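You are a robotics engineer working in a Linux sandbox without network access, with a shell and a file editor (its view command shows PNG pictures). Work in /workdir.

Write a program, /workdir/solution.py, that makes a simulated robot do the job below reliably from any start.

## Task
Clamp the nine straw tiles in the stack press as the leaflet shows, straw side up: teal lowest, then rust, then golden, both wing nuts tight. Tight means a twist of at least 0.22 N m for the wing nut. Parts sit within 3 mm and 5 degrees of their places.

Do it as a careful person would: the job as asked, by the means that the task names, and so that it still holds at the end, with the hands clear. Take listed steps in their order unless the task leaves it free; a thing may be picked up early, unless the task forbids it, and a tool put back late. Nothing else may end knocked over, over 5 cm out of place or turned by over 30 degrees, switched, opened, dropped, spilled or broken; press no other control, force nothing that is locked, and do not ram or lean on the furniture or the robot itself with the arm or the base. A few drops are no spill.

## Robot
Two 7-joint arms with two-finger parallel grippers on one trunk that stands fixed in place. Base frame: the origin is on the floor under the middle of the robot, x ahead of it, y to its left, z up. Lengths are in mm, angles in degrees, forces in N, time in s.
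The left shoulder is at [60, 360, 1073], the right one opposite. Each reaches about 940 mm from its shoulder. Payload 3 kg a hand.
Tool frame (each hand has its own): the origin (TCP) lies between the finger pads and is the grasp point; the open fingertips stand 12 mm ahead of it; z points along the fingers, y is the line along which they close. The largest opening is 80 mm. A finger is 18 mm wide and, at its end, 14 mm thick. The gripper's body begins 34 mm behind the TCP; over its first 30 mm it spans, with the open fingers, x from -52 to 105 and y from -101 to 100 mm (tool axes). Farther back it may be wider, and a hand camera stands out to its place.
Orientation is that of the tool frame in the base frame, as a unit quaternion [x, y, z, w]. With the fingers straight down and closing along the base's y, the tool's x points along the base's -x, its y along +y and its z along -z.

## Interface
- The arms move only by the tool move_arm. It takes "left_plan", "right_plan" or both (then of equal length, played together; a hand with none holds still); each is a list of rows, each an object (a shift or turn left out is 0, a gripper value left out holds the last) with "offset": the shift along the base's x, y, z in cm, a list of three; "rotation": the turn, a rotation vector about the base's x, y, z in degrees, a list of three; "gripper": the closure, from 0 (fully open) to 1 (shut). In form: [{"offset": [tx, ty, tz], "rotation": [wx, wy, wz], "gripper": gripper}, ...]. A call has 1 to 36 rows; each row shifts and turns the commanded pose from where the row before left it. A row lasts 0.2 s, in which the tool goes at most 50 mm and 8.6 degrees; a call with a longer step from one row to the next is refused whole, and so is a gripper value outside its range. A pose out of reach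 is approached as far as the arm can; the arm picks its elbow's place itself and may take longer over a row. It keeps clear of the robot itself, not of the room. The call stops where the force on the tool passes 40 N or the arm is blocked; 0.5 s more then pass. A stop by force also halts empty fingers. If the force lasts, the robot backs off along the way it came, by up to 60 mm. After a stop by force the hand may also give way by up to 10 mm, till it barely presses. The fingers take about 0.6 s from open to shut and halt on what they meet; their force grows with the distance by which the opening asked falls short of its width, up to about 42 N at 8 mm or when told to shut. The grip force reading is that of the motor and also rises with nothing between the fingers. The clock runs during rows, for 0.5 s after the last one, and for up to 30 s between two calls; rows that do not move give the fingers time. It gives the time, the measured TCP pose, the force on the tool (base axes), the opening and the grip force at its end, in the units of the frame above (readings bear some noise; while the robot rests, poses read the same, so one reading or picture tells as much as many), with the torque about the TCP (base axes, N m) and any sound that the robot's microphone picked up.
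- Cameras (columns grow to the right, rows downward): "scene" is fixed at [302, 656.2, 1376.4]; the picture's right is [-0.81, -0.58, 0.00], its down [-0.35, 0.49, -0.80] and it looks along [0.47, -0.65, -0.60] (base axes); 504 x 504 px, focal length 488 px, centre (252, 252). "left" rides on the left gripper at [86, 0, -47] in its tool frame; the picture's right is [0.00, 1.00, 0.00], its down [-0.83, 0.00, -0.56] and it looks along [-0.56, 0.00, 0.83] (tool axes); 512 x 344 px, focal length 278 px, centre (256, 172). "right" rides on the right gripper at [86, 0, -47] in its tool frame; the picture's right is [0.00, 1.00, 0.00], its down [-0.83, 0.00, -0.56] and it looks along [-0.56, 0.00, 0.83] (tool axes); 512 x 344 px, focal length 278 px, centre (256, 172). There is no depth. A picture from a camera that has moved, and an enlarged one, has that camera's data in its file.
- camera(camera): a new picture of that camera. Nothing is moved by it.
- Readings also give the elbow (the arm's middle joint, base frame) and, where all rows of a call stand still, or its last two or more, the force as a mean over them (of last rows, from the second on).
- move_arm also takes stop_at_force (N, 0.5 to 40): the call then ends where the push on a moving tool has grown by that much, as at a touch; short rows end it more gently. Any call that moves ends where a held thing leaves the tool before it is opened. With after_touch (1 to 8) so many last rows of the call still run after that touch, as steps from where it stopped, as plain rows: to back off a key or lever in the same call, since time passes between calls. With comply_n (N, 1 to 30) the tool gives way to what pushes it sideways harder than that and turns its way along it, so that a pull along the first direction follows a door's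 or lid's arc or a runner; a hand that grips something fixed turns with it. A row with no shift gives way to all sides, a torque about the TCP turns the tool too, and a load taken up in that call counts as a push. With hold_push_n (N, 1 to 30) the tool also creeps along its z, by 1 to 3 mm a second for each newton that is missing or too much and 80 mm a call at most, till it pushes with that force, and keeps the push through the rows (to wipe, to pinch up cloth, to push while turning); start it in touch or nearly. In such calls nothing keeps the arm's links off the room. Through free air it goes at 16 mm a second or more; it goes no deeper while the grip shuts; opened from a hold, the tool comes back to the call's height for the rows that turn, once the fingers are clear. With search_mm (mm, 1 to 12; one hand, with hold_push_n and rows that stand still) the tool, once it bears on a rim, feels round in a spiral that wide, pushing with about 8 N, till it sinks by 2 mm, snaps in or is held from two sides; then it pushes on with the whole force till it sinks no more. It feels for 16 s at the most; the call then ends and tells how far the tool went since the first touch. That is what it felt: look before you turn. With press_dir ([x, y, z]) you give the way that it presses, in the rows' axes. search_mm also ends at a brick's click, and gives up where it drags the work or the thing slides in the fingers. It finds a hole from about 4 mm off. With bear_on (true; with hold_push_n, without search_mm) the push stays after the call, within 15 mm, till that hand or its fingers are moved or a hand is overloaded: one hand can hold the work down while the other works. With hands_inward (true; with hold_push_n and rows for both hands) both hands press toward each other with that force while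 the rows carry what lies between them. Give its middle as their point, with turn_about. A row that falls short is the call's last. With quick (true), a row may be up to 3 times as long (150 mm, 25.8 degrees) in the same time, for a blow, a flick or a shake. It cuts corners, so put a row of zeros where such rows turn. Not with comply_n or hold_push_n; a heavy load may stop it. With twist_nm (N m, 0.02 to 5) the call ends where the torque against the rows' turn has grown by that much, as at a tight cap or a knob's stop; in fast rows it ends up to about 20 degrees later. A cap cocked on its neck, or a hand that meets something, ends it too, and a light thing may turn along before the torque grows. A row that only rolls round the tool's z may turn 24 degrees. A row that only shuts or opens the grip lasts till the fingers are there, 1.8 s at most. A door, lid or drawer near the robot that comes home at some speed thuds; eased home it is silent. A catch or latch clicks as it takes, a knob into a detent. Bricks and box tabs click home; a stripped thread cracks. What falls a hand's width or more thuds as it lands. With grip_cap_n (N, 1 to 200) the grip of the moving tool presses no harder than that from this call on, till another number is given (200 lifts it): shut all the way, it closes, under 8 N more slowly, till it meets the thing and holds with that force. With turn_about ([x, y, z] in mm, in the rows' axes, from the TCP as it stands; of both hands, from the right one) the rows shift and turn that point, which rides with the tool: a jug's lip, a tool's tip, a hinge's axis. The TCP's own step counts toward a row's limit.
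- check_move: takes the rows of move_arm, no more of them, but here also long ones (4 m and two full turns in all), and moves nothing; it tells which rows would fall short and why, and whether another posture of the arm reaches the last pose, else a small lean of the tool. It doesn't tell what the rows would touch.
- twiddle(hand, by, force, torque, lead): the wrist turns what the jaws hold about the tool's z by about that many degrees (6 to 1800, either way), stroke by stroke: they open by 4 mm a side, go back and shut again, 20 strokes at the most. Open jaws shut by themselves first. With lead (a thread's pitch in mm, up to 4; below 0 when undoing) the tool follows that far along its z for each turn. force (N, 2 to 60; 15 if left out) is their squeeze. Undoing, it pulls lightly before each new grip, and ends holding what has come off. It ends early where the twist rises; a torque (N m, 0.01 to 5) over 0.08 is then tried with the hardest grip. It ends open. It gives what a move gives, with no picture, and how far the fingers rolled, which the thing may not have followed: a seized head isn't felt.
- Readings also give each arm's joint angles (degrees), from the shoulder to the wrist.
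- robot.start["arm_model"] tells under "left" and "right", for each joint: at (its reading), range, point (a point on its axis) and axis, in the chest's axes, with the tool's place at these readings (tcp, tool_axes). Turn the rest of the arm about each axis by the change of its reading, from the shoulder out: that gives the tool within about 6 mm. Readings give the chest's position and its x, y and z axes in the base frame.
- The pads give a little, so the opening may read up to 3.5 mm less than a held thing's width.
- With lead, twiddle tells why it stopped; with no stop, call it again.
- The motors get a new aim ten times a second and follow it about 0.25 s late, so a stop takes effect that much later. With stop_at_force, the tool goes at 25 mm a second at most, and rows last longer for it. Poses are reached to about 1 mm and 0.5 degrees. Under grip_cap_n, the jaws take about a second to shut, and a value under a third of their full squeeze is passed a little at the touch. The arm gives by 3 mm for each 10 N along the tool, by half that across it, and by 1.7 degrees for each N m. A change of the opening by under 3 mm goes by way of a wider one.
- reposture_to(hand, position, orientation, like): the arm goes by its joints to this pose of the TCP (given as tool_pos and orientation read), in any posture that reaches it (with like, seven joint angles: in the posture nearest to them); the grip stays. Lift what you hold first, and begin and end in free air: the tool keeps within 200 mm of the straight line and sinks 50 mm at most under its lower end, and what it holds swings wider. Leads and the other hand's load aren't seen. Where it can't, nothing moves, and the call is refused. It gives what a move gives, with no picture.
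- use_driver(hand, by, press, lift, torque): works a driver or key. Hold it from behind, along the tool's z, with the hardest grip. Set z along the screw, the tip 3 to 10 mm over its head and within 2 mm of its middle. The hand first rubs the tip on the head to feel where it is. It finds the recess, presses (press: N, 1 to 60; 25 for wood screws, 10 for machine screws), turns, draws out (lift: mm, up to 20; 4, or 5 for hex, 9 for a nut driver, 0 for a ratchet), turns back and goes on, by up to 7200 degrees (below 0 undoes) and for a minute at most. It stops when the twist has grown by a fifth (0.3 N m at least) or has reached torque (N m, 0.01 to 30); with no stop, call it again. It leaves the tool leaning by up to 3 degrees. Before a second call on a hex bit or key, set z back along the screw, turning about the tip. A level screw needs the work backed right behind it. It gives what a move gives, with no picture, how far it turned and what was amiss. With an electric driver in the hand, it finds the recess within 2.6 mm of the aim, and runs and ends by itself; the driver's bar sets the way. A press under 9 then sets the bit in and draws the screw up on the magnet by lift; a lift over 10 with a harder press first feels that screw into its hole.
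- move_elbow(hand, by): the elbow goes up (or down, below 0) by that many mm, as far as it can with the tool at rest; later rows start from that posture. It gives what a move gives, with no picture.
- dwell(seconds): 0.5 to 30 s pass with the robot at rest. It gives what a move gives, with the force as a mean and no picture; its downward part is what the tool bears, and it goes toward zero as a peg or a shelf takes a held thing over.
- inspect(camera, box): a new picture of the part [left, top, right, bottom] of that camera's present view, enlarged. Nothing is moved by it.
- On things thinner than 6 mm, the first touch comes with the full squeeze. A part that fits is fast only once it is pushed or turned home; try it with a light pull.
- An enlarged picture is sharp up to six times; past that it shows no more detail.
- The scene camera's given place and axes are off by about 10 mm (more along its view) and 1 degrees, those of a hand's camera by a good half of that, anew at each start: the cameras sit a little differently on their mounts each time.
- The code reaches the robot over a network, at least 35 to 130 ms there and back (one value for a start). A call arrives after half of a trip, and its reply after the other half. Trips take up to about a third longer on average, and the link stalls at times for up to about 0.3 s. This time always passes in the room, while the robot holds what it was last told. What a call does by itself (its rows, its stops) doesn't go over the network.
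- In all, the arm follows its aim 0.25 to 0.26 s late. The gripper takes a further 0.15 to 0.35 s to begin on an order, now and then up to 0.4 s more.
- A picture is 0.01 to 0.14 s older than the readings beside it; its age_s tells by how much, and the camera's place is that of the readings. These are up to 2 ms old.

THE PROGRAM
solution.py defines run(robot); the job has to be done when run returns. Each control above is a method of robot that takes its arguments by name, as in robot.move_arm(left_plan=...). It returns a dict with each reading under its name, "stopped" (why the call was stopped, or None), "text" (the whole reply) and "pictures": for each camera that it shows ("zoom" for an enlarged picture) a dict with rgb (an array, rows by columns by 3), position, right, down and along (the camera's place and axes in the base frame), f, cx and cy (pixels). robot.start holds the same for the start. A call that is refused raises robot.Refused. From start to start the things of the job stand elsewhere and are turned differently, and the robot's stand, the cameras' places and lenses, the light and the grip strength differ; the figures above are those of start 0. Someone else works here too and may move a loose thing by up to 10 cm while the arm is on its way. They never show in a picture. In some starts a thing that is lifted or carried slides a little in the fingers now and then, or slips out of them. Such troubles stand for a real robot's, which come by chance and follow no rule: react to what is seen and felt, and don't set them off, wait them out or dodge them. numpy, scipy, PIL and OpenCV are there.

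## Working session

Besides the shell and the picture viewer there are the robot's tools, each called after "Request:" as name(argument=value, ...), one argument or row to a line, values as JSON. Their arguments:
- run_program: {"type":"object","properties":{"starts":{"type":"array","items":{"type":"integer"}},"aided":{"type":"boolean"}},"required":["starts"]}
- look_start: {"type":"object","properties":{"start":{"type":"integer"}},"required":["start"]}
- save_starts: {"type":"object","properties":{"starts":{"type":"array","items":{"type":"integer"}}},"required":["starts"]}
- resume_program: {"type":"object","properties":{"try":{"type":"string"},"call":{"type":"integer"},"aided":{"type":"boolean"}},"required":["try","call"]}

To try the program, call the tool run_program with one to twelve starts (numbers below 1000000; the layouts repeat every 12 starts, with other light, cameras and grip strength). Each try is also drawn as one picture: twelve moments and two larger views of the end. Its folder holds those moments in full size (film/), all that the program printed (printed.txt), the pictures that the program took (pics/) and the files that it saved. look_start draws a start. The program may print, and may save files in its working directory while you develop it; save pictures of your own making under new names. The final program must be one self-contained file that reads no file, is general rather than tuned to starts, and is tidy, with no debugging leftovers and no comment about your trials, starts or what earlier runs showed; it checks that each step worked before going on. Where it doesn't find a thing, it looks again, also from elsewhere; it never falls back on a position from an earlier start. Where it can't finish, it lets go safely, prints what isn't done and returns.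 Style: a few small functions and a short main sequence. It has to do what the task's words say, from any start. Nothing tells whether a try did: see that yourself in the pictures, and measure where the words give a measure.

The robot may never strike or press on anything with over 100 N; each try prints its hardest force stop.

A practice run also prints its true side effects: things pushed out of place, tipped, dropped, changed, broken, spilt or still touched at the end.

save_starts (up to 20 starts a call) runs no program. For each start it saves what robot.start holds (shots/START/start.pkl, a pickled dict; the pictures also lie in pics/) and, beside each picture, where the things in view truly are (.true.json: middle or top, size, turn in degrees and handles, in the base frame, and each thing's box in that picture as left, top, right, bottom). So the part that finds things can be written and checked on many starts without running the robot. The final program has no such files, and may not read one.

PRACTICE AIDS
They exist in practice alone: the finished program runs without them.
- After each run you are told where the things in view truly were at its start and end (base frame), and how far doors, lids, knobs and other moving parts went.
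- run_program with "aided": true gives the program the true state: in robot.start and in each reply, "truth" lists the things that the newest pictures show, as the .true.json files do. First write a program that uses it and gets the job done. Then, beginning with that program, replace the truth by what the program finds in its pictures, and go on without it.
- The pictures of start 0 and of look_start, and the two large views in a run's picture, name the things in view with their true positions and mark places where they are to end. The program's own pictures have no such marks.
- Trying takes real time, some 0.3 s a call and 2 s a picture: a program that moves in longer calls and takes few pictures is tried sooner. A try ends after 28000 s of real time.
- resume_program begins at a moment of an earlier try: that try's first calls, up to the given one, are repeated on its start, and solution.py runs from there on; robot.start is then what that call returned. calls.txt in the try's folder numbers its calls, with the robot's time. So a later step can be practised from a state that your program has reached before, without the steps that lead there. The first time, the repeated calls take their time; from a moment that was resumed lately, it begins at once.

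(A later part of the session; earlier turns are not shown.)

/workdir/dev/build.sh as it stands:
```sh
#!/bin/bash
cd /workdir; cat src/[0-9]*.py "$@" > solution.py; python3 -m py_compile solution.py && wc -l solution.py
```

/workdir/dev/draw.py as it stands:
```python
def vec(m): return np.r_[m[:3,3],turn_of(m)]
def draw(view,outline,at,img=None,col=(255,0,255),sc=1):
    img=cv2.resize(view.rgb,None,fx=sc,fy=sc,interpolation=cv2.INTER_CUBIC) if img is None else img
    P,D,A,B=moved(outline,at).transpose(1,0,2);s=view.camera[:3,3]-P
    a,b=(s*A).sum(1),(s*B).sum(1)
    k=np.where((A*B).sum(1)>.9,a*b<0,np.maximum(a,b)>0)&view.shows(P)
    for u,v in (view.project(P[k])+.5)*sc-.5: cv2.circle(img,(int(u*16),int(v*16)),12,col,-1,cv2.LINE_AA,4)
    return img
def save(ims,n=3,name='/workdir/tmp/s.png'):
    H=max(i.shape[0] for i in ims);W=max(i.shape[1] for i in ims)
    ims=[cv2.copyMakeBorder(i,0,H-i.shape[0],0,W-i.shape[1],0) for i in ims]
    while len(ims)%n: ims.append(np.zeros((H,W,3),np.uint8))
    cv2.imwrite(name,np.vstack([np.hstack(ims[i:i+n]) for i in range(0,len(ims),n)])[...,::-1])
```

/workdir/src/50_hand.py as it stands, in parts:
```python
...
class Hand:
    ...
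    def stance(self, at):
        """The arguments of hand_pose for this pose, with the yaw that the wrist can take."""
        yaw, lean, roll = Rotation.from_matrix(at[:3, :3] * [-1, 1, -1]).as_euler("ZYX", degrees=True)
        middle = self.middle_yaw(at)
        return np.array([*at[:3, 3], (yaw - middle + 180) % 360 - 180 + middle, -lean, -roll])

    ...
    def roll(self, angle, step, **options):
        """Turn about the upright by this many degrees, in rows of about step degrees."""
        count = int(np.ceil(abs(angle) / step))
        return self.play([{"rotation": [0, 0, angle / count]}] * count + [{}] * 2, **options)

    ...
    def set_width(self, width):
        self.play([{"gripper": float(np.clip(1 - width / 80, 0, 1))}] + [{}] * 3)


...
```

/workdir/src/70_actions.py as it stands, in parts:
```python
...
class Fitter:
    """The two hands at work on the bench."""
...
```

Request:
run_program(
  starts=[0,4,8,10],
  aided=true,
)

```text
start 0: the simulator could not run this start; take another

start 4: the simulator could not run this start; take another

start 8: the program ran to its end; ended at 743 s after 310 calls; force stops 1, the hardest at 40 N; side effects: stack teal1 is still touched; picture: runs/017_start8/film.png
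truly, at the start (base frame, mm): iron press base middle [776.0, -37.0, 795.0], turned -101.0 degrees; teal straw tile middle [738.0, -313.0, 745.0], turned -90.0 degrees; teal straw tile middle [610.0, -206.0, 745.0], turned -92.0 degrees; teal straw tile middle [927.0, -352.0, 745.0], turned -47.0 degrees; beaded caul middle [615.0, 319.0, 747.0], turned -82.0 degrees; rust straw tile middle [587.0, -401.0, 745.0], turned -93.0 degrees; rust straw tile middle [752.0, -220.0, 745.0], turned -93.0 degrees; rust straw tile middle [909.0, -232.0, 745.0], turned -68.0 degrees; beaded caul middle [722.0, 335.0, 747.0], turned -95.0 degrees; golden straw tile middle [831.0, -228.0, 745.0], turned -76.0 degrees; golden straw tile middle [621.0, -326.0, 745.0], turned -76.0 degrees; golden straw tile middle [795.0, -427.0, 745.0], turned -56.0 degrees; dark pressure bar middle [843.0, 263.0, 749.0], turned -90.0 degrees; thick washer middle [690.0, 144.0, 744.0], turned -64.0 degrees; thick washer middle [650.0, -63.0, 744.0], turned -106.0 degrees; wing nut middle [620.0, 24.0, 751.0], turned -106.0 degrees
truly, at the end (base frame, mm): iron press base middle [776.0, -37.0, 795.0], turned -101.0 degrees; teal straw tile middle [788.0, 21.0, 815.0], turned -101.0 degrees; teal straw tile middle [787.0, 25.0, 768.0], turned -101.0 degrees; teal straw tile middle [927.0, -352.0, 745.0], turned -47.0 degrees; beaded caul middle [615.0, 319.0, 747.0], turned -82.0 degrees; rust straw tile middle [587.0, -401.0, 745.0], turned -93.0 degrees; rust straw tile middle [752.0, -220.0, 745.0], turned -93.0 degrees; rust straw tile middle [909.0, -232.0, 745.0], turned -68.0 degrees; beaded caul middle [722.0, 335.0, 747.0], turned -95.0 degrees; golden straw tile middle [831.0,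 -228.0, 745.0], turned -76.0 degrees; golden straw tile middle [621.0, -326.0, 745.0], turned -76.0 degrees; golden straw tile middle [795.0, -427.0, 745.0], turned -56.0 degrees; dark pressure bar middle [843.0, 263.0, 749.0], turned -90.0 degrees; thick washer middle [690.0, 144.0, 744.0], turned -64.0 degrees; thick washer middle [650.0, -63.0, 744.0], turned -106.0 degrees; wing nut middle [620.0, 24.0, 751.0], turned -106.0 degrees
 181.2 TROUBLE the teal tile does not lie right
 254.0 TROUBLE the teal tile has slipped
 336.5 TROUBLE the teal tile has slipped
 415.6 TROUBLE the teal tile has slipped
 497.3 TROUBLE the teal tile has slipped
 579.5 TROUBLE the teal tile has slipped
 743.2 GAVE UP
 743.2 elbow -509.2

start 10: the program ran to its end; ended at 1013 s after 400 calls; force stops 0; side effects: none; picture: runs/017_start10/film.png
truly, at the start (base frame, mm): iron press base middle [769.0, 15.0, 795.0], turned -87.0 degrees; teal straw tile middle [768.0, -310.0, 745.0], turned -92.0 degrees; teal straw tile middle [665.0, -165.0, 745.0], turned -93.0 degrees; teal straw tile middle [908.0, -370.0, 745.0], turned -122.0 degrees; beaded caul middle [601.0, 269.0, 747.0], turned -94.0 degrees; rust straw tile middle [633.0, -387.0, 745.0], turned -100.0 degrees; rust straw tile middle [737.0, -173.0, 745.0], turned -86.0 degrees; rust straw tile middle [833.0, -301.0, 745.0], turned -87.0 degrees; beaded caul middle [719.0, 312.0, 747.0], turned -98.0 degrees; golden straw tile middle [851.0, -196.0, 745.0], turned -91.0 degrees; golden straw tile middle [595.0, -223.0, 745.0], turned -97.0 degrees; golden straw tile middle [722.0, -384.0, 745.0], turned -64.0 degrees; dark pressure bar middle [835.0, 318.0, 749.0], turned -91.0 degrees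; thick washer middle [662.0, 95.0, 744.0], turned -117.0 degrees; thick washer middle [632.0, 33.0, 744.0], turned -93.0 degrees; wing nut middle [654.0, -50.0, 751.0], turned -89.0 degrees
truly, at the end (base frame, mm): iron press base middle [769.0, 15.0, 795.0], turned -87.0 degrees; teal straw tile middle [767.0, 75.0, 767.0], turned 3.0 degrees; teal straw tile middle [770.0, 15.0, 767.0], turned 3.0 degrees; teal straw tile middle [773.0, -45.0, 767.0], turned -177.0 degrees; beaded caul middle [770.0, 15.0, 779.0], turned -87.0 degrees; rust straw tile middle [769.0, 16.0, 789.0], turned -87.0 degrees; rust straw tile middle [767.0, 76.0, 789.0], turned -87.0 degrees; beaded caul middle [769.0, 15.0, 801.0], turned -87.0 degrees; golden straw tile middle [779.0, -45.0, 812.0], turned 0.0 degrees; golden straw tile middle [766.0, 75.0, 811.0], turned -87.0 degrees; golden straw tile middle [768.0, 15.0, 811.0], turned 3.0 degrees; dark pressure bar middle [835.0, 318.0, 749.0], turned -91.0 degrees; thick washer middle [662.0, 95.0, 744.0], turned -117.0 degrees; thick washer middle [632.0, 33.0, 744.0], turned -93.0 degrees; wing nut middle [654.0, -50.0, 751.0], turned -89.0 degrees; wing nut middle [607.0, -117.0, 751.0], turned -61.0 degrees
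 157.4 TROUBLE the teal tile has slipped
 488.8 TROUBLE the rust tile has slipped
 923.8 TROUBLE the golden tile does not lie right
 937.1 TROUBLE the place for the golden tile cannot be reached
 949.7 TROUBLE the place for the golden tile cannot be reached
 962.0 TROUBLE the place for the golden tile cannot be reached
1013.0 GAVE UP
1013.0 elbow -385.0
```

```bash
cd /workdir; ls runs | tail -n 5; ls runs/017_start0 | head -3; tail -n 2 runs/017_start{0,4}/dev.txt | cut -c1-200; for s in 8 10 0 4; do echo == $s; grep -h 'jog\|TRUTH\|TROUBLE' runs/017_start$s/dev.txt | sed "s/'foot_top_z'//; s/ tile//; s/TRUTH//" | cut -c8-110 | head -n 32; done
```

```text
016_start4
017_start0
017_start10
017_start4
017_start8
dev.txt
fit001.jpg
fit001.pkl
==> runs/017_start0/dev.txt <==
1415.3 l grip.settle 4  [778.5 102.8 857.7  25.3  -0.2   0.1] w 55.8 F [ 0.  -0.3 -0.1] M [-0.02, 0.01, 0.0] q [  9  55  15  66 -14  59  51] el [ 357  289 1192] 
1417.6 l set_width. 4  [778.3 103.3 857.4  25.3  -0.2  -0.1] w 15.9 F [-0.7  0.9  0.1] M [0.02, 0.04, 0.04] q [  9  55  15  67 -14  59  51] el [ 357  289 1192] 

==> runs/017_start4/dev.txt <==
1435.8 l grip.settle 3  [762.6  76.8 856.8  23.1  -0.4   0. ] w 55.8 F [ 0.3 -0.1 -0.1] M [-0.01, 0.01, -0.03] q [ 11  54  16  69 -15  59  51] el [ 351  277 1193] 
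1438.2 l set_width. 4  [763.1  77.  857.6  23.1  -0.3  -0.3] w 15.9 F [ 0.2 -0.1  0.2] M [-0.03, -0.09, -0.02] q [ 11  54  16  68 -15  59  51] el [ 353  281 1193] 
== 8
r _jog. 3  [788.   21.7 785.1  77.7  20.1  -0.1] w 47.4 F [-0.1 -0.1 -0.2] M [0.0, 0.01, 0.0] q [ 14  7
jog [ 0.1  2.3 -1.8]
 before teal [  0.8   3.2 768. ] {'yaw': -103.0, 'tilt': 3, : [762.0, 775.0]}
 after  teal [  0.8   3.2 768. ] {'yaw': -102.0, 'tilt': 3, : [762.0, 775.0]}
TROUBLE the teal does not lie right
r _jog. 3  [787.9  18.5 785.6  78.3  20.   -0.5] w 47.4 F [-4.2 -2.3 25.9] M [-0.04, 0.37, 0.07] q [ 19
jog [ 2.2 -0.9 -0.4]
TROUBLE the teal has slipped
r _jog. 3  [788.3  18.3 785.8  79.6  20.1  -0.5] w 47.2 F [-4.3 -3.4 25.4] M [-0.02, 0.31, 0.03] q [ 18
jog [ 1.6 -0.5  0.2]
TROUBLE the teal has slipped
r _jog. 3  [787.   18.6 786.2  79.6  20.2   0.2] w 47.2 F [ 5.6 -1.4 22.5] M [0.0, 0.05, 0.02] q [ 18  
jog [-2.4  1.3  0.2]
TROUBLE the teal has slipped
r _jog. 3  [787.9  17.8 785.8  78.4  20.2   0.1] w 47.4 F [ 0.6 -3.  29.4] M [-0.02, 0.33, 0.05] q [ 18
jog [-0.9  1.4 -1. ]
TROUBLE the teal has slipped
r _jog. 3  [786.9  17.6 786.   79.   20.4   0.1] w 47.1 F [ 8.8  2.9 25.2] M [0.02, 0.12, 0.02] q [ 19 
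jog [-0.2 -1.8 -0.5]
TROUBLE the teal has slipped
r _jog. 3  [787.1  18.8 785.9  80.1  20.1  -0.3] w 47.5 F [ 5.3  1.2 25. ] M [0.02, 0.21, -0.06] q [ 20
jog [-1.5 -1.2  1.3]
TROUBLE the teal has slipped
r _jog. 3  [787.2  18.4 785.8  81.5  20.2   0.2] w 47.2 F [ 4.3  2.1 29.7] M [-0.03, 0.22, -0.12] q [ 2
jog [-1.1 -0.1  2.4]
TROUBLE the teal has slipped
== 10
TROUBLE the teal has slipped
r _jog. 3  [766.9  71.2 785.2  91.5  25.   -0. ] w 46.8 F [ 0.5 -0.4  0.1] M [-0.01, 0.03, -0.01] q [ 1
jog [ 0.1  2.3 -1.8]
 before teal [ -0.3   0.5 767. ] {'yaw': 3.0, 'tilt': 0, : [762.0, 772.0]}
 after  teal [ -0.3   0.5 767. ] {'yaw': 3.0, 'tilt': 0, : [762.0, 772.0]}
r _jog. 3  [770.4  27.9 784.3  93.    4.7   3.1] w 46.8 F [-0.4 -0.4 -0.2] M [-0.02, -0.01, 0.02] q [ 1
jog [ 2.2 -0.9 -0.4]
 before teal [  2.4  -0.9 768. ] {'yaw': 3.0, 'tilt': 3, : [762.0, 775.0]}
 after  teal [ -0.6   0.1 767. ] {'yaw': 3.0, 'tilt': 0, : [762.0, 772.0]}
r _jog. 3  [774.5 -44.8 782.9  92.8  -4.9   0.2] w 47.6 F [ 0.3  0.2 -0.1] M [0.03, 0.02, 0.0] q [ 19  
jog [ 1.6 -0.5  0.2]
 before teal [  0.2   0.1 767. ] {'yaw': -177.0, 'tilt': 0, : [762.0, 772.0]}
 after  teal [ -0.8   0.1 767. ] {'yaw': -177.0, 'tilt': 0, : [762.0, 772.0]}
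TROUBLE the rust has slipped
r _jog. 3  [764.2  72.3 807.6  93.3  25.    0.1] w 46.8 F [-0.2 -0.  -0.2] M [0.01, 0.01, -0.01] q [ 20
jog [-2.4  1.3  0.2]
 before rust [ -1.3   0.4 789. ] {'yaw': -87.0, 'tilt': 0, : [784.0, 794.0]}
 after  rust [ -1.3   0.4 789. ] {'yaw': -87.0, 'tilt': 0, : [784.0, 794.0]}
r _jog. 3  [767.9  25.2 805.6  92.1  -0.1   3.1] w 47.0 F [ 0.   0.1 -0.1] M [-0.02, 0.0, 0.0] q [ 28  
jog [-0.9  1.4 -1. ]
 before rust [ -0.8   1.  789. ] {'yaw': -88.0, 'tilt': 0, : [784.0, 794.0]}
 after  rust [ -0.8  -0.  789. ] {'yaw': -87.0, 'tilt': 0, : [784.0, 794.0]}
r _jog. 3  [773.7 -48.4 804.5  92.5   0.2  -0.1] w 47.3 F [ 0.1  0.  -0.2] M [0.0, -0.02, 0.04] q [ 21 
jog [-0.2 -1.8 -0.5]
 before rust [  1.   -2.1 790. ] {'yaw': -87.0, 'tilt': 3, : [784.0, 797.0]}
 after  rust [ -1.    0.9 789. ] {'yaw': -87.0, 'tilt': 0, : [784.0, 794.0]}
l _jog. 3  [765.3  73.8 826.6 -85.8   4.8  -0.1] w 47.4 F [ 0.4  0.1 -0.4] M [0.03, 0.0, 0.02] q [ 15  
jog [-1.5 -1.2  1.3]
 before golden [ -1.2  -0.8 811. ] {'yaw': -87.0, 'tilt': 0, : [806.0, 816.0]}
 after  golden [ -2.2   1.2 811. ] {'yaw': -87.0, 'tilt': 0, : [806.0, 816.0]}
r _jog. 3  [770.   -0.3 826.4  95.3   4.7   0.1] w 47.4 F [ 0.1  0.1 -0. ] M [-0.01, 0.0, -0.03] q [ 21
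jog [-1.1 -0.1  2.4]
== 0
r _jog. 3  [777.6  46.  785.6  85.8  24.9  -0.2] w 46.9 F [-0.   0.  -0.3] M [0.01, 0.0, -0.01] q [  5 
jog [ 0.1  2.3 -1.8]
 before teal [  1.5   1.6 768. ] {'yaw': -4.0, 'tilt': 3, : [762.0, 775.0]}
 after  teal [ -0.5   0.6 767. ] {'yaw': -2.0, 'tilt': 0, : [762.0, 772.0]}
r _jog. 3  [778.3   2.1 783.4  87.1   0.2   2.8] w 47.0 F [-0.1 -0.1 -0.1] M [0.01, 0.0, -0.01] q [ 17 
jog [ 2.2 -0.9 -0.4]
 before teal [ -0.2  -1.6 767. ] {'yaw': -92.0, 'tilt': 0, : [762.0, 772.0]}
 after  teal [ -0.2   0.4 767. ] {'yaw': -92.0, 'tilt': 0, : [762.0, 772.0]}
r _jog. 3  [773.9 -79.1 784.1  87.6 -15.3   0.2] w 47.2 F [-0.1  0.2 -0.5] M [-0.01, -0.03, 0.01] q [ 1
jog [ 1.6 -0.5  0.2]
 before teal [  0.3  -1.4 767. ] {'yaw': 178.0, 'tilt': 0, : [762.0, 772.0]}
 after  teal [ -0.7   0.6 767. ] {'yaw': 178.0, 'tilt': 0, : [762.0, 772.0]}
r _jog. 3  [775.8  43.6 807.1  87.7  25.    0.2] w 46.9 F [ 0.1  0.4 -0.3] M [0.02, 0.0, 0.03] q [ 11  
jog [-2.4  1.3  0.2]
 before rust [ -1.5   0.3 790. ] {'yaw': -93.0, 'tilt': 3, : [784.0, 797.0]}
 after  rust [ -0.5   1.3 789. ] {'yaw': -92.0, 'tilt': 0, : [784.0, 794.0]}
r _jog. 3  [775.7   9.2 806.8  87.    5.3   0. ] w 47.3 F [-0.1  0.1 -0.4] M [0.02, -0.01, 0.0] q [ 20 
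jog [-0.9  1.4 -1. ]
 before rust [ -0.   -0.4 789. ] {'yaw': -3.0, 'tilt': 0, : [784.0, 794.0]}
 after  rust [ -1.   -1.4 789. ] {'yaw': -2.0, 'tilt': 0, : [784.0, 794.0]}
r _jog. 3  [773.5 -60.3 805.7  87.2  15.3  -0.2] w 46.9 F [-0.2  0.2 -0.1] M [-0.03, 0.03, -0.02] q [  
jog [-0.2 -1.8 -0.5]
 before rust [  0.5  -1.4 789. ] {'yaw': -2.0, 'tilt': 0, : [784.0, 794.0]}
 after  rust [  0.5  -0.4 789. ] {'yaw': -2.0, 'tilt': 0, : [784.0, 794.0]}
r _jog. 3  [777.5  46.6 829.9  88.5  25.2  -0.1] w 46.9 F [-0.4 -0.1 -0.5] M [0.0, -0.03, 0.01] q [ 14 
jog [-1.5 -1.2  1.3]
 before golden [ -0.7  -1.9 811. ] {'yaw': -92.0, 'tilt': 0, : [806.0, 816.0]}
 after  golden [ -0.7   1.1 811. ] {'yaw': -92.0, 'tilt': 0, : [806.0, 816.0]}
r _jog. 3  [775.1  -7.3 826.5  90.4   5.3  -0.2] w 47.3 F [-0.1  0.4 -0.3] M [-0.03, 0.03, 0.0] q [ 20 
jog [-1.1 -0.1  2.4]
 before golden [ -0.4  -0.9 811. ] {'yaw': -2.0, 'tilt': 0, : [806.0, 816.0]}
 after  golden [ -0.4  -0.9 811. ] {'yaw': -2.0, 'tilt': 0, : [806.0, 816.0]}
== 4
r _jog. 3  [758.2  26.3 785.1  14.6  25.    0.1] w 46.9 F [ 0.1 -0.2  0.1] M [-0.04, -0.02, 0.02] q [ 1
jog [ 0.1  2.3 -1.8]
 before teal [ -1.2   1.  768. ] {'yaw': -75.0, 'tilt': 3, : [762.0, 775.0]}
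 after  teal [ -2.2   0.  767. ] {'yaw': -73.0, 'tilt': 0, : [762.0, 772.0]}
r _jog. 3  [795.2 -31.8 784.1 -73.1  -9.8  -3.2] w 47.1 F [-0.1 -0.2 -0.3] M [0.0, -0.02, -0.01] q [18 
jog [ 2.2 -0.9 -0.4]
 before teal [ -0.6   0.6 767. ] {'yaw': -163.0, 'tilt': 0, : [762.0, 772.0]}
 after  teal [ -0.6   0.6 767. ] {'yaw': -163.0, 'tilt': 0, : [762.0, 772.0]}
r _jog. 3  [813.1 -92.7 783.1 106.5 -10.1   3.2] w 47.0 F [-0.3 -0.1 -0.2] M [-0.02, 0.01, 0.0] q [ 14 
jog [ 1.6 -0.5  0.2]
 before teal [  0.4  -1.7 767. ] {'yaw': -163.0, 'tilt': 0, : [762.0, 772.0]}
 after  teal [  0.4  -0.7 767. ] {'yaw': -163.0, 'tilt': 0, : [762.0, 772.0]}
r _jog. 3  [757.5  25.2 806.5  16.6  24.9  -0.2] w 46.8 F [-0.3 -0.  -0.1] M [0.01, 0.0, 0.01] q [ 30  
jog [-2.4  1.3  0.2]
 before rust [ -3.6   1.5 790. ] {'yaw': -71.0, 'tilt': 3, : [784.0, 797.0]}
 after  rust [ -2.6   0.5 789. ] {'yaw': -73.0, 'tilt': 0, : [784.0, 794.0]}
r _jog. 3  [794.2 -27.9 805.  -74.1  -5.   -2.8] w 46.6 F [ 0.1 -0.1 -0.3] M [0.0, -0.02, 0.04] q [27 7
jog [-0.9  1.4 -1. ]
 before rust [ -1.9   0.8 789. ] {'yaw': -164.0, 'tilt': 0, : [784.0, 794.0]}
 after  rust [ -0.9   0.8 789. ] {'yaw': -163.0, 'tilt': 0, : [784.0, 794.0]}
r _jog. 3  [810.5 -82.7 805.  106.    5.1  -0.1] w 46.9 F [ 0.1  0.3 -0.6] M [0.03, -0.01, 0.0] q [ 12 
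jog [-0.2 -1.8 -0.5]
 before rust [  1.   -3.4 790. ] {'yaw': -74.0, 'tilt': 3, : [784.0, 797.0]}
 after  rust [  0.   -0.4 789. ] {'yaw': -73.0, 'tilt': 0, : [784.0, 794.0]}
r _jog. 3  [760.1  24.  828.4  18.   14.9   0.1] w 46.8 F [-0.  -0.4 -0.2] M [-0.03, -0.01, -0.02] q [ 
jog [-1.5 -1.2  1.3]
 before golden [ -0.8  -0.8 811. ] {'yaw': -163.0, 'tilt': 0, : [806.0, 816.0]}
 after  golden [ -1.8   0.2 811. ] {'yaw': -163.0, 'tilt': 0, : [806.0, 816.0]}
r _jog. 3  [794.4 -31.8 826.2 -70.9 -15.3   0.3] w 47.0 F [-0.  -0.4 -0.3] M [-0.01, 0.0, 0.02] q [ 26 
jog [-1.1 -0.1  2.4]
 before golden [ -0.6   0.1 811. ] {'yaw': -163.0, 'tilt': 0, : [806.0, 816.0]}
 after  golden [  0.4   1.1 811. ] {'yaw': -163.0, 'tilt': 0, : [806.0, 816.0]}
```

```bash
cd /workdir && ls -l --time-style=full-iso runs/017_start*/dev.txt runs/017_start*/fit001.pkl runs/016_start0/dev.txt runs/016_start0/fit001.pkl | cut -c30-; ls runs/017_start0 | grep -v 'fit\|state'; f(){ sed 's/ q \[.*el \[[^]]*\]//; s/stopped in row/row/' | cut -c1-170; }; for s in 0 4; do grep 'turn.roll\|start\.\|SOUND\|TROUBLE' runs/017_start$s/dev.txt | f | tail -n 9; done; free -m | head -2
```

```text
880 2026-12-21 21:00:50.133542172 +0000 runs/016_start0/dev.txt
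908 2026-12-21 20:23:08.451538469 +0000 runs/016_start0/fit001.pkl
117 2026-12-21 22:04:49.174404037 +0000 runs/017_start0/dev.txt
908 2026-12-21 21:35:50.922036877 +0000 runs/017_start0/fit001.pkl
068 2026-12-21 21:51:13.542068674 +0000 runs/017_start10/dev.txt
908 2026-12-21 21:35:45.890036703 +0000 runs/017_start10/fit001.pkl
806 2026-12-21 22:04:15.494512577 +0000 runs/017_start4/dev.txt
908 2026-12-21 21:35:42.026036570 +0000 runs/017_start4/fit001.pkl
236 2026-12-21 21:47:08.578355823 +0000 runs/017_start8/dev.txt
908 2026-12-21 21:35:40.230036508 +0000 runs/017_start8/fit001.pkl
dev.txt
pics
printed.txt
solution.py
1239.3 r start.move 11 {'stop_at_force': 3} [ 773.2 -117.1  861.   -28.4    0.4   -0.3] w 15.7 F [ 1.6 -0.7 -0.1] M [-0.06, 0.02, 0.01] row 2 (right hand): the force on t
1265.0 r turn.roll 32 {'twist_nm': 0.1} [ 770.9 -115.8  861.   -26.2   -1.     0.6] w 15.8 F [-10.3  -1.5   0.3] M [0.02, 0.03, 0.0] 
1284.8 r turn.roll 32 {'twist_nm': 0.1} [ 772.1 -116.6  859.3  -25.8   -0.2    0.1] w 15.9 F [ 2.6  5.  -0.4] M [0.03, 0.02, 0.0] 
1304.3 r turn.roll 33 {'twist_nm': 0.1} [ 772.1 -116.4  859.4  -26.2   -0.3    0.2] w 16.0 F [ 0.4 -0.2 -0.3] M [0.01, 0.04, -0.04] 
1322.2 r turn.roll 32 {'twist_nm': 0.1} [ 772.4 -116.5  859.5  -26.2   -0.3    0.4] w 16.0 F [ 0.1  0.5 -0.3] M [-0.04, 0.01, -0.03] 
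1341.5 r turn.roll 32 {'twist_nm': 0.1} [ 771.9 -116.4  858.5  -26.5   -0.4    0.3] w 16.2 F [-1.7  2.7 -0.2] M [0.0, 0.01, -0.01] 
1359.8 r turn.roll 32 {'twist_nm': 0.1} [ 772.  -116.4  857.6  -26.4   -0.4    0.1] w 16.0 F [-2.1  2.1  0. ] M [-0.01, 0.03, 0.02] 
1378.4 r turn.roll 32 {'twist_nm': 0.1} [ 772.6 -116.7  856.7  -26.1   -0.2    0.5] w 15.9 F [ 0.3 -1.2  0.1] M [-0.06, 0.06, -0.04] 
1395.4 r turn.roll 33 {'twist_nm': 0.1} [ 772.2 -116.3  857.3  -26.1   -0.5    0.2] w 16.0 F [ 0.6 -0.1  0.4] M [-0.04, 0.0, -0.05] 
1264.9 r start.move 11 {'stop_at_force': 3} [ 825.8 -134.4  862.1  -31.7    0.3   -0.1] w 15.7 F [ 1.3  1.1 -0.1] M [-0.06, 0.03, -0.01] row 2 (right hand): the force on 
1291.0 r turn.roll 32 {'twist_nm': 0.1} [ 825.  -133.7  862.3  -29.    -0.4   -0.1] w 15.8 F [-7.7 -0.9  1.1] M [-0.04, -0.06, -0.01] 
1309.8 r turn.roll 32 {'twist_nm': 0.1} [ 825.6 -134.2  861.1  -28.7   -0.1    0.1] w 16.0 F [-0.3  1.4  0.3] M [-0.02, -0.04, -0.04] 
1326.7 r turn.roll 32 {'twist_nm': 0.1} [ 825.  -133.9  861.7  -28.4   -0.3    0.1] w 15.8 F [-0.8  2.6  2.3] M [-0.01, 0.02, -0.02] 
1345.0 r turn.roll 33 {'twist_nm': 0.1} [ 825.1 -133.7  859.9  -29.    -0.7    0.3] w 16.1 F [-7.6 -0.8  0.8] M [0.0, -0.06, 0.03] 
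1364.3 r turn.roll 32 {'twist_nm': 0.1} [ 825.2 -133.9  858.8  -28.5   -0.1    0.1] w 16.1 F [-0.4  0.1 -0.2] M [-0.02, 0.02, -0.02] 
1382.2 r turn.roll 32 {'twist_nm': 0.1} [ 825.8 -134.5  859.5  -28.7   -0.3   -0.2] w 15.7 F [ 6.5  3.4 -0.3] M [-0.05, 0.03, 0.02] 
1400.8 r turn.roll 32 {'twist_nm': 0.1} [ 825.3 -134.   857.6  -28.7   -0.3    0.1] w 15.9 F [0.1 0.  0.1] M [0.01, 0.0, -0.02] 
1417.9 r turn.roll 32 {'twist_nm': 0.1} [ 825.4 -134.   857.2  -28.2   -0.4    0.1] w 16.0 F [-0.5  0.3  0.1] M [0.01, 0.0, -0.07] 
               total        used        free      shared  buff/cache   available
Mem:            3987         323        3548          13         341        3663
```

```bash
cd /workdir && f(){ sed 's/ q \[.*el \[[^]]*\]//; s/stopped in row/row/' | cut -c1-190; }; grep -B14 -m1 'does not lie right' runs/017_start8/dev.txt | f; grep -B9 -m1 'does not lie right' runs/017_start10/dev.txt | f; grep -B2 'has slipped' runs/017_start10/dev.txt | f
```

```text
 156.7 r lower.bear_down 10 {'hold_push_n': 3, 'press_dir': [0, 0, -1]} [788.   22.1 780.7  77.6  20.2  -0.1] w 47.4 F [-0.3 -0.2  1.7] M [0.08, 0.07, 0.0] 
 156.7 short teal tile 1.1 True
 158.4 r set_width. 4  [787.6  21.9 779.4  77.6  20.2  -0.1] w 57.5 F [-0.2  0.1  0.6] M [-0.01, 0.02, 0.02] 
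 160.2 r release.rise 6  [786.2  22.1 823.8  77.6  20.2  -0.1] w 57.5 F [-0.2 -0.1  0.4] M [0.01, -0.01, 0.0] 
 160.2 TRUTH before teal tile [  0.8   3.2 768. ] {'yaw': -103.0, 'tilt': 3, 'foot_top_z': [762.0, 775.0]}
 162.3 r set_width. 4  [786.2  22.1 823.8  77.6  20.2  -0.1] w 4.4 F [ 0.  -0.2  0.1] M [-0.02, 0.02, -0.01] 
 168.2 r stroke.go 25  [793.8  24.6 850.4 207.8 -20.1  -0.1] w 4.4 F [0.  0.2 0.3] M [0.0, 0.01, -0.01] 
 169.9 r stroke.go 5  [791.8  25.6 793.8 207.5 -20.1   0.4] w 4.4 F [-0.1  0.  -0.2] M [0.01, 0.01, 0.0] 
 177.3 r stroke.bear_down 35 {'hold_push_n': 5, 'press_dir': [0, 0, -1]} [792.8  24.1 787.6 207.5 -20.    0.4] w 4.5 F [-0.5 -3.6  9. ] M [0.03, 0.0, 0.0] row 35 (right hand): the force on t
 179.1 r stroke.rise 6  [793.8  24.5 832.3 207.5 -20.    0.4] w 4.4 F [0.2 0.1 0.1] M [0.02, -0.01, -0.03] 
 181.2 r set_width. 4  [793.8  24.4 832.2 207.5 -20.    0.4] w 69.9 F [0.  0.  0.2] M [0.0, -0.02, 0.01] 
 181.2 TRUTH after  teal tile [  0.8   3.2 768. ] {'yaw': -102.0, 'tilt': 3, 'foot_top_z': [762.0, 775.0]}
 181.2   fit 6 measure_stack. change [-1.2, 0.44, 0.07, -0.0, 0.0, -0.02] share 0.86 at [776.3 -37.2 739.7  -0.    0.   79.2]
 181.2   fit 7 check_placed. change [4.93, -0.23, 0.1, -0.48, 0.59, -0.29] share 0.95 at [788.7  26.5 761.8  -0.8   0.2  78.9]
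 181.2 TROUBLE the teal tile does not lie right
 905.7 r set_width. 4  [775.5 -39.8 868.3  93.3  10.    0. ] w 5.1 F [-0.2  0.  -0.1] M [-0.02, 0.03, -0.02] 
 911.1 r stroke.go 22  [778.6 -41.1 850.3 203.7  -9.8  -0.3] w 5.1 F [ 0.1  0.2 -0.1] M [-0.01, -0.01, 0.0] 
 912.3 r stroke.go 3  [778.9 -41.5 837.6 203.7  -9.8  -0.3] w 5.1 F [0.2 0.1 0. ] M [0.03, 0.0, 0.01] 
 920.0 r stroke.bear_down 35 {'hold_push_n': 5, 'press_dir': [0, 0, -1]} [779.6 -41.9 829.7 203.9 -10.   -0.2] w 5.5 F [ 1.1 -0.8  4.4] M [-0.1, -0.03, 0.01] 
 921.8 r stroke.rise 6  [779.1 -41.8 870.5 203.9 -10.   -0.2] w 5.3 F [ 0.1 -0.2  0. ] M [0.0, 0.0, 0.0] 
 923.8 r set_width. 4  [779.1 -41.8 870.4 203.9 -10.   -0.2] w 69.4 F [-0.   0.4 -0.1] M [-0.02, -0.02, 0.01] 
 923.8 TRUTH after  golden tile [  6.1  -0.6 812. ] {'yaw': 0.0, 'tilt': 3, 'foot_top_z': [806.0, 819.0]}
 923.8   fit 61 measure_stack. change [-0.83, 0.11, 0.24, -0.0, 0.0, -0.03] share 0.75 at [769.7  14.7 740.1  -0.    0.   92.9]
 923.8   fit 62 check_placed. change [1.13, -4.92, 0.09, 0.75, 0.26, -0.29] share 0.73 at [777.6 -43.9 806.2   0.4   0.8  92.6]
 923.8 TROUBLE the golden tile does not lie right
 157.4 l aim.go 4  [767.2  82.1 825.4 -87.1 -10.3  -0. ] w 0.0 F [ 0.3  0.  -0.5] M [0.02, -0.01, -0.01] 
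 157.4   fit 4 check_load. change [2.11, 1.1, -3.74, 0.0, -0.19, -0.03] share 0.67 at [768.8  72.2 804.8   0.1   0.1 -87.1]
 157.4 TROUBLE the teal tile has slipped
--
 488.8 r aim.go 5  [766.6  69.7 847.3  92.6  25.2  -0.2] w 0.0 F [0. 0. 0.] M [-0.03, 0.02, -0.02] 
 488.8   fit 27 check_load. change [-6.39, -0.07, -2.53, -0.01, -0.47, -0.11] share 0.45 at [766.7  68.8 826.6   0.7  -0.4  92.6]
 488.8 TROUBLE the rust tile has slipped
```

```bash
cd /workdir && grep -m1 'stroke.bear_down' runs/017_start8/dev.txt | cut -c60-330; grep -B1 -A7 'jog \[' runs/017_start10/dev.txt | tail -n 9 | sed 's/ q \[.*el \[[^]]*\]//' | cut -c1-170; for s in 0 4 10; do grep 'stroke.bear' runs/017_start$s/dev.txt | sed 's/.*-1\]}//; s/ w [0-9.]*//; s/M .*el//' | cut -c1-130; done
```

```text
: [0, 0, -1]} [792.8  24.1 787.6 207.5 -20.    0.4] w 4.5 F [-0.5 -3.6  9. ] M [0.03, 0.0, 0.0] q [  11   69   25   60  -35   35 -164] el [ 368 -260 1116] stopped in row 35 (right hand): the force on the tool passed its limit at 40 N (the readings are from after the stop
 896.9 r _jog. 3  [774.9 -39.7 827.7  93.3   9.9  -0. ] w 46.8 F [ 0.2 -0.3  0.1] M [0.03, -0.01, -0.01] 
 896.9 jog [2.3 1.1 0.2]
 899.6 r lower.bear_down 10 {'hold_push_n': 3, 'press_dir': [0, 0, -1]} [775.5 -39.7 825.   93.3  10.    0. ] w 46.8 F [-0.2 -0.2  2.2] M [0.03, -0.09, 0.01] 
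 899.6 short golden tile 1.9 True
 901.4 r set_width. 4  [775.3 -40.  823.7  93.3  10.    0. ] w 57.0 F [-0.2 -0.   0.7] M [0.02, -0.01, 0.02] 
 903.2 r release.rise 6  [775.5 -39.8 868.4  93.3  10.    0. ] w 57.0 F [-0.2 -0.6  0. ] M [-0.03, -0.03, 0.01] 
 903.2 TRUTH before golden tile [  3.1   0.4 812. ] {'yaw': 3.0, 'tilt': 3, 'foot_top_z': [806.0, 818.0]}
 905.7 r set_width. 4  [775.5 -39.8 868.3  93.3  10.    0. ] w 5.1 F [-0.2  0.  -0.1] M [-0.02, 0.03, -0.02] 
 911.1 r stroke.go 22  [778.6 -41.1 850.3 203.7  -9.8  -0.3] w 5.1 F [ 0.1  0.2 -0.1] M [-0.01, -0.01, 0.0] 
 [781.3  54.3 786.6 210.  -25.5  -0.1] F [ 1.5 -0.8  4.8]  [ 376 -275 1096] 
 [783.3  -5.2 785.4 206.3 -10.1  -0. ] F [ 0.7 -1.2  4.3]  [ 373 -274 1109] 
 [777.6 -70.2 786.2 142.2 -20.3  -0.1] F [ 1.2 -1.3  4.8]  [ 359 -259 1161] 
 [783.   53.8 808.  210.  -20.3  -0.1] F [ 0.8 -1.2  4.8]  [ 364 -250 1117] 
 [783.2  -4.1 807.4 206.2 -10.2   0.1] F [ 1.  -0.4  5.1]  [ 365 -263 1131] 
 [777.8 -70.5 808.1 142.2 -20.3   0.4] F [ 0.9 -1.6  5.3]  [ 351 -250 1179] 
 [785.3  54.9 829.4 209.8 -15.1  -0.2] F [ 0.5 -1.1  4.3]  [ 357 -233 1115] 
 [783.5  -3.2 829.1 206.4 -10.3   0.1] F [ 0.2 -1.3  4.8]  [ 361 -261 1142] 
 [780.5 -65.  828.9 202.2 -10.3  -0.1] F [ 0.8 -1.1  3.5]  [ 362 -302 1180] 
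 [780.2  29.1 787.  218.4 -29.8   0.2] F [ 1.5 -1.3  5. ]  [ 380 -316 1103] 
 [802.2 -31.5 785.7 164.4  -9.9  -0.2] F [ 1.4 -1.9  4.6]  [ 372 -257 1088] 
 [817.2 -89.4 785.5 140.2 -10.1  -0.1] F [ 1.1 -1.9  4.8]  [ 374 -267 1098] 
 [780.9  30.1 808.7 218.7 -30.2  -0. ] F [ 0.4 -1.8  5.3]  [ 374 -297 1136] 
 [802.7 -29.9 807.8 164.4 -10.   -0.1] F [ 0.4 -1.3  4.7]  [ 363 -243 1112] 
 [817.3 -88.6 807.4 150.  -10.2   0.1] F [ 0.8 -1.6  4.6]  [ 368 -267 1122] 
 [785.5  32.1 829.3 208.5 -10.   -0.1] F [ 0.7 -1.1  5.2]  [ 356 -230 1113] 
 [801.4 -25.9 829.4 204.2 -10.1  -0.1] F [ 0.8 -1.6  4.6]  [ 359 -255 1139] 
 [ 853.1 -223.3  766.   138.8  -13.3    7.9] F [2.7 0.8 7.4]  [ 376 -309 1128] 
 [817.5 -82.6 829.4 200.  -10.1  -0.2] F [ 0.4 -1.4  3.8]  [ 369 -281 1149] 
 [ 840.2  304.8  774.1 -184.   -45.4   -0.3] F [ 2.8 -1.2  8. ]  [ 379  316 1135] 
 [770.8  74.8 786.1 211.3 -25.1   0.2] F [ 1.7 -0.8  4.5]  [ 371 -261 1102] 
 [776.4  17.6 784.9 218.1 -10.1   0. ] F [ 1.2 -1.2  4.6]  [ 370 -261 1103] 
 [777.3 -47.2 785.7 143.9 -20.1  -0.1] F [ 0.5 -1.4  5.6]  [ 355 -237 1153] 
 [770.7  78.9 807.  221.6 -15.3  -0.2] F [ 1.5 -1.2  4.4]  [ 352 -220 1102] 
 [776.2  17.4 806.6 207.8 -10.3   0.1] F [ 0.9 -0.9  3.9]  [ 357 -242 1130] 
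 [777.7 -50.  807.1 143.8 -15.1   0.1] F [ 0.2 -1.2  5.3]  [ 349 -233 1165] 
 [ 774.3   70.8  830.  -201.9  -10.1   -0.2] F [ 1.6 -1.3  4.7]  [ 359  307 1186] 
 [776.5  18.2 828.5 208.  -10.5  -0. ] F [ 0.4 -1.6  4.7]  [ 359 -249 1139] 
 [779.6 -41.9 829.7 203.9 -10.   -0.2] F [ 1.1 -0.8  4.4]  [ 361 -292 1168] 
```

```bash
cd /workdir && cat > dev/y.py <<'EOF'

def run(robot):
    F = Fitter(robot); h = F.left
    h.roll(90, 20); h.set_width(0)
    print(h.roll(-180, 6, twist_nm=0.08), h.stance(h.at)); h.roll(180, 20)
    print(h.roll(-180, 3, twist_nm=0.08), h.stance(h.at)); h.roll(180, 20)
    print(h.roll(-36, 1, twist_nm=0.3), h.stance(h.at))
    print(robot.dwell(seconds=2)['text'][:900])
EOF
dev/build.sh dev/hooks.py dev/y.py
```

```text
1165 solution.py
```

Request:
run_program(
  starts=[0],
  aided=true,
)

```text
start 0: the program ran to its end; ended at 41 s after 10 calls; force stops 0; side effects: none; picture: runs/018_start0/film.png
truly, at the start (base frame, mm): iron press base middle [776.0, -7.0, 795.0], turned -92.0 degrees; teal straw tile middle [756.0, -310.0, 745.0], turned -94.0 degrees; teal straw tile middle [618.0, -102.0, 745.0], turned -59.0 degrees; teal straw tile middle [880.0, -401.0, 745.0], turned -113.0 degrees; beaded caul middle [589.0, 235.0, 747.0], turned -92.0 degrees; rust straw tile middle [663.0, -387.0, 745.0], turned -67.0 degrees; rust straw tile middle [662.0, -229.0, 745.0], turned -114.0 degrees; rust straw tile middle [875.0, -321.0, 745.0], turned -51.0 degrees; beaded caul middle [731.0, 317.0, 747.0], turned -97.0 degrees; golden straw tile middle [846.0, -239.0, 745.0], turned -94.0 degrees; golden straw tile middle [748.0, -222.0, 745.0], turned -117.0 degrees; golden straw tile middle [749.0,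 -404.0, 745.0], turned -103.0 degrees; dark pressure bar middle [833.0, 302.0, 749.0], turned -91.0 degrees; thick washer middle [609.0, 70.0, 744.0], turned -81.0 degrees; thick washer middle [655.0, 54.0, 744.0], turned -91.0 degrees; wing nut middle [627.0, 3.0, 751.0], turned -104.0 degrees
truly, at the end (base frame, mm): iron press base middle [776.0, -7.0, 795.0], turned -92.0 degrees; teal straw tile middle [756.0, -310.0, 745.0], turned -94.0 degrees; teal straw tile middle [618.0, -102.0, 745.0], turned -59.0 degrees; teal straw tile middle [880.0, -401.0, 745.0], turned -113.0 degrees; beaded caul middle [589.0, 235.0, 747.0], turned -92.0 degrees; rust straw tile middle [663.0, -387.0, 745.0], turned -67.0 degrees; rust straw tile middle [662.0, -229.0, 745.0], turned -114.0 degrees; rust straw tile middle [875.0, -321.0, 745.0], turned -51.0 degrees; beaded caul middle [731.0, 317.0, 747.0], turned -97.0 degrees; golden straw tile middle [846.0, -239.0, 745.0], turned -94.0 degrees; golden straw tile middle [748.0, -222.0, 745.0], turned -117.0 degrees; golden straw tile middle [749.0, -404.0, 745.0], turned -103.0 degrees; dark pressure bar middle [833.0, 302.0, 749.0], turned -91.0 degrees; thick washer middle [609.0, 70.0, 744.0], turned -81.0 degrees; thick washer middle [655.0, 54.0, 744.0], turned -91.0 degrees; wing nut middle [627.0, 3.0, 751.0], turned -104.0 degrees
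None [ 572.6  114.4 1042.6  -89.8    0.2    0.1]
None [ 571.8  114.2 1041.9  -89.9   -0.1    0.1]
None [ 571.9  114.5 1041.9   54.2   -0.2   -0.2]
clock: 41.4
left_tool_pos: [571.9, 114.4, 1041.9]
left_orientation: [-0.455, 0.89, 0.001, -0.002]
left_ft_force: [-0.1, -0.2, 0.3]
left_mean force: [0.16, 0.04, 0.01]
left_moment: [0.01, 0.02, 0.01]
left_width: 0.0
left_finger_force: 28.8
left_joint angles: [19.5, 5.1, 6.2, 116.5, -0.5, 58.6, 80.1]
left_elbow: [164.7, 312.2, 1379.8]
right_tool_pos: [498.6, -295.2, 1007.1]
right_orientation: [0.001, 1.0, 0.0, 0.0]
right_ft_force: [0.5, -0.6, -0.6]
right_mean force: [0.05, -0.01, 0.11]
right_moment: [0.0, 0.02, -0.01]
right_width: 79.9
right_finger_force: 0.0
right_joint angles: [3.9, -13.0, 4.5, 143.3, 1.3, 49.7, 7.4]
right_elbow: [67.8, -353.1, 1399.9]
chest position: [-0.1, 0.1, 1073.0]
chest axes: [[1.0, 0.0, 0.0], [0.0, 1.0, 0.0], [0.0, 0.0, 1.0]]
```

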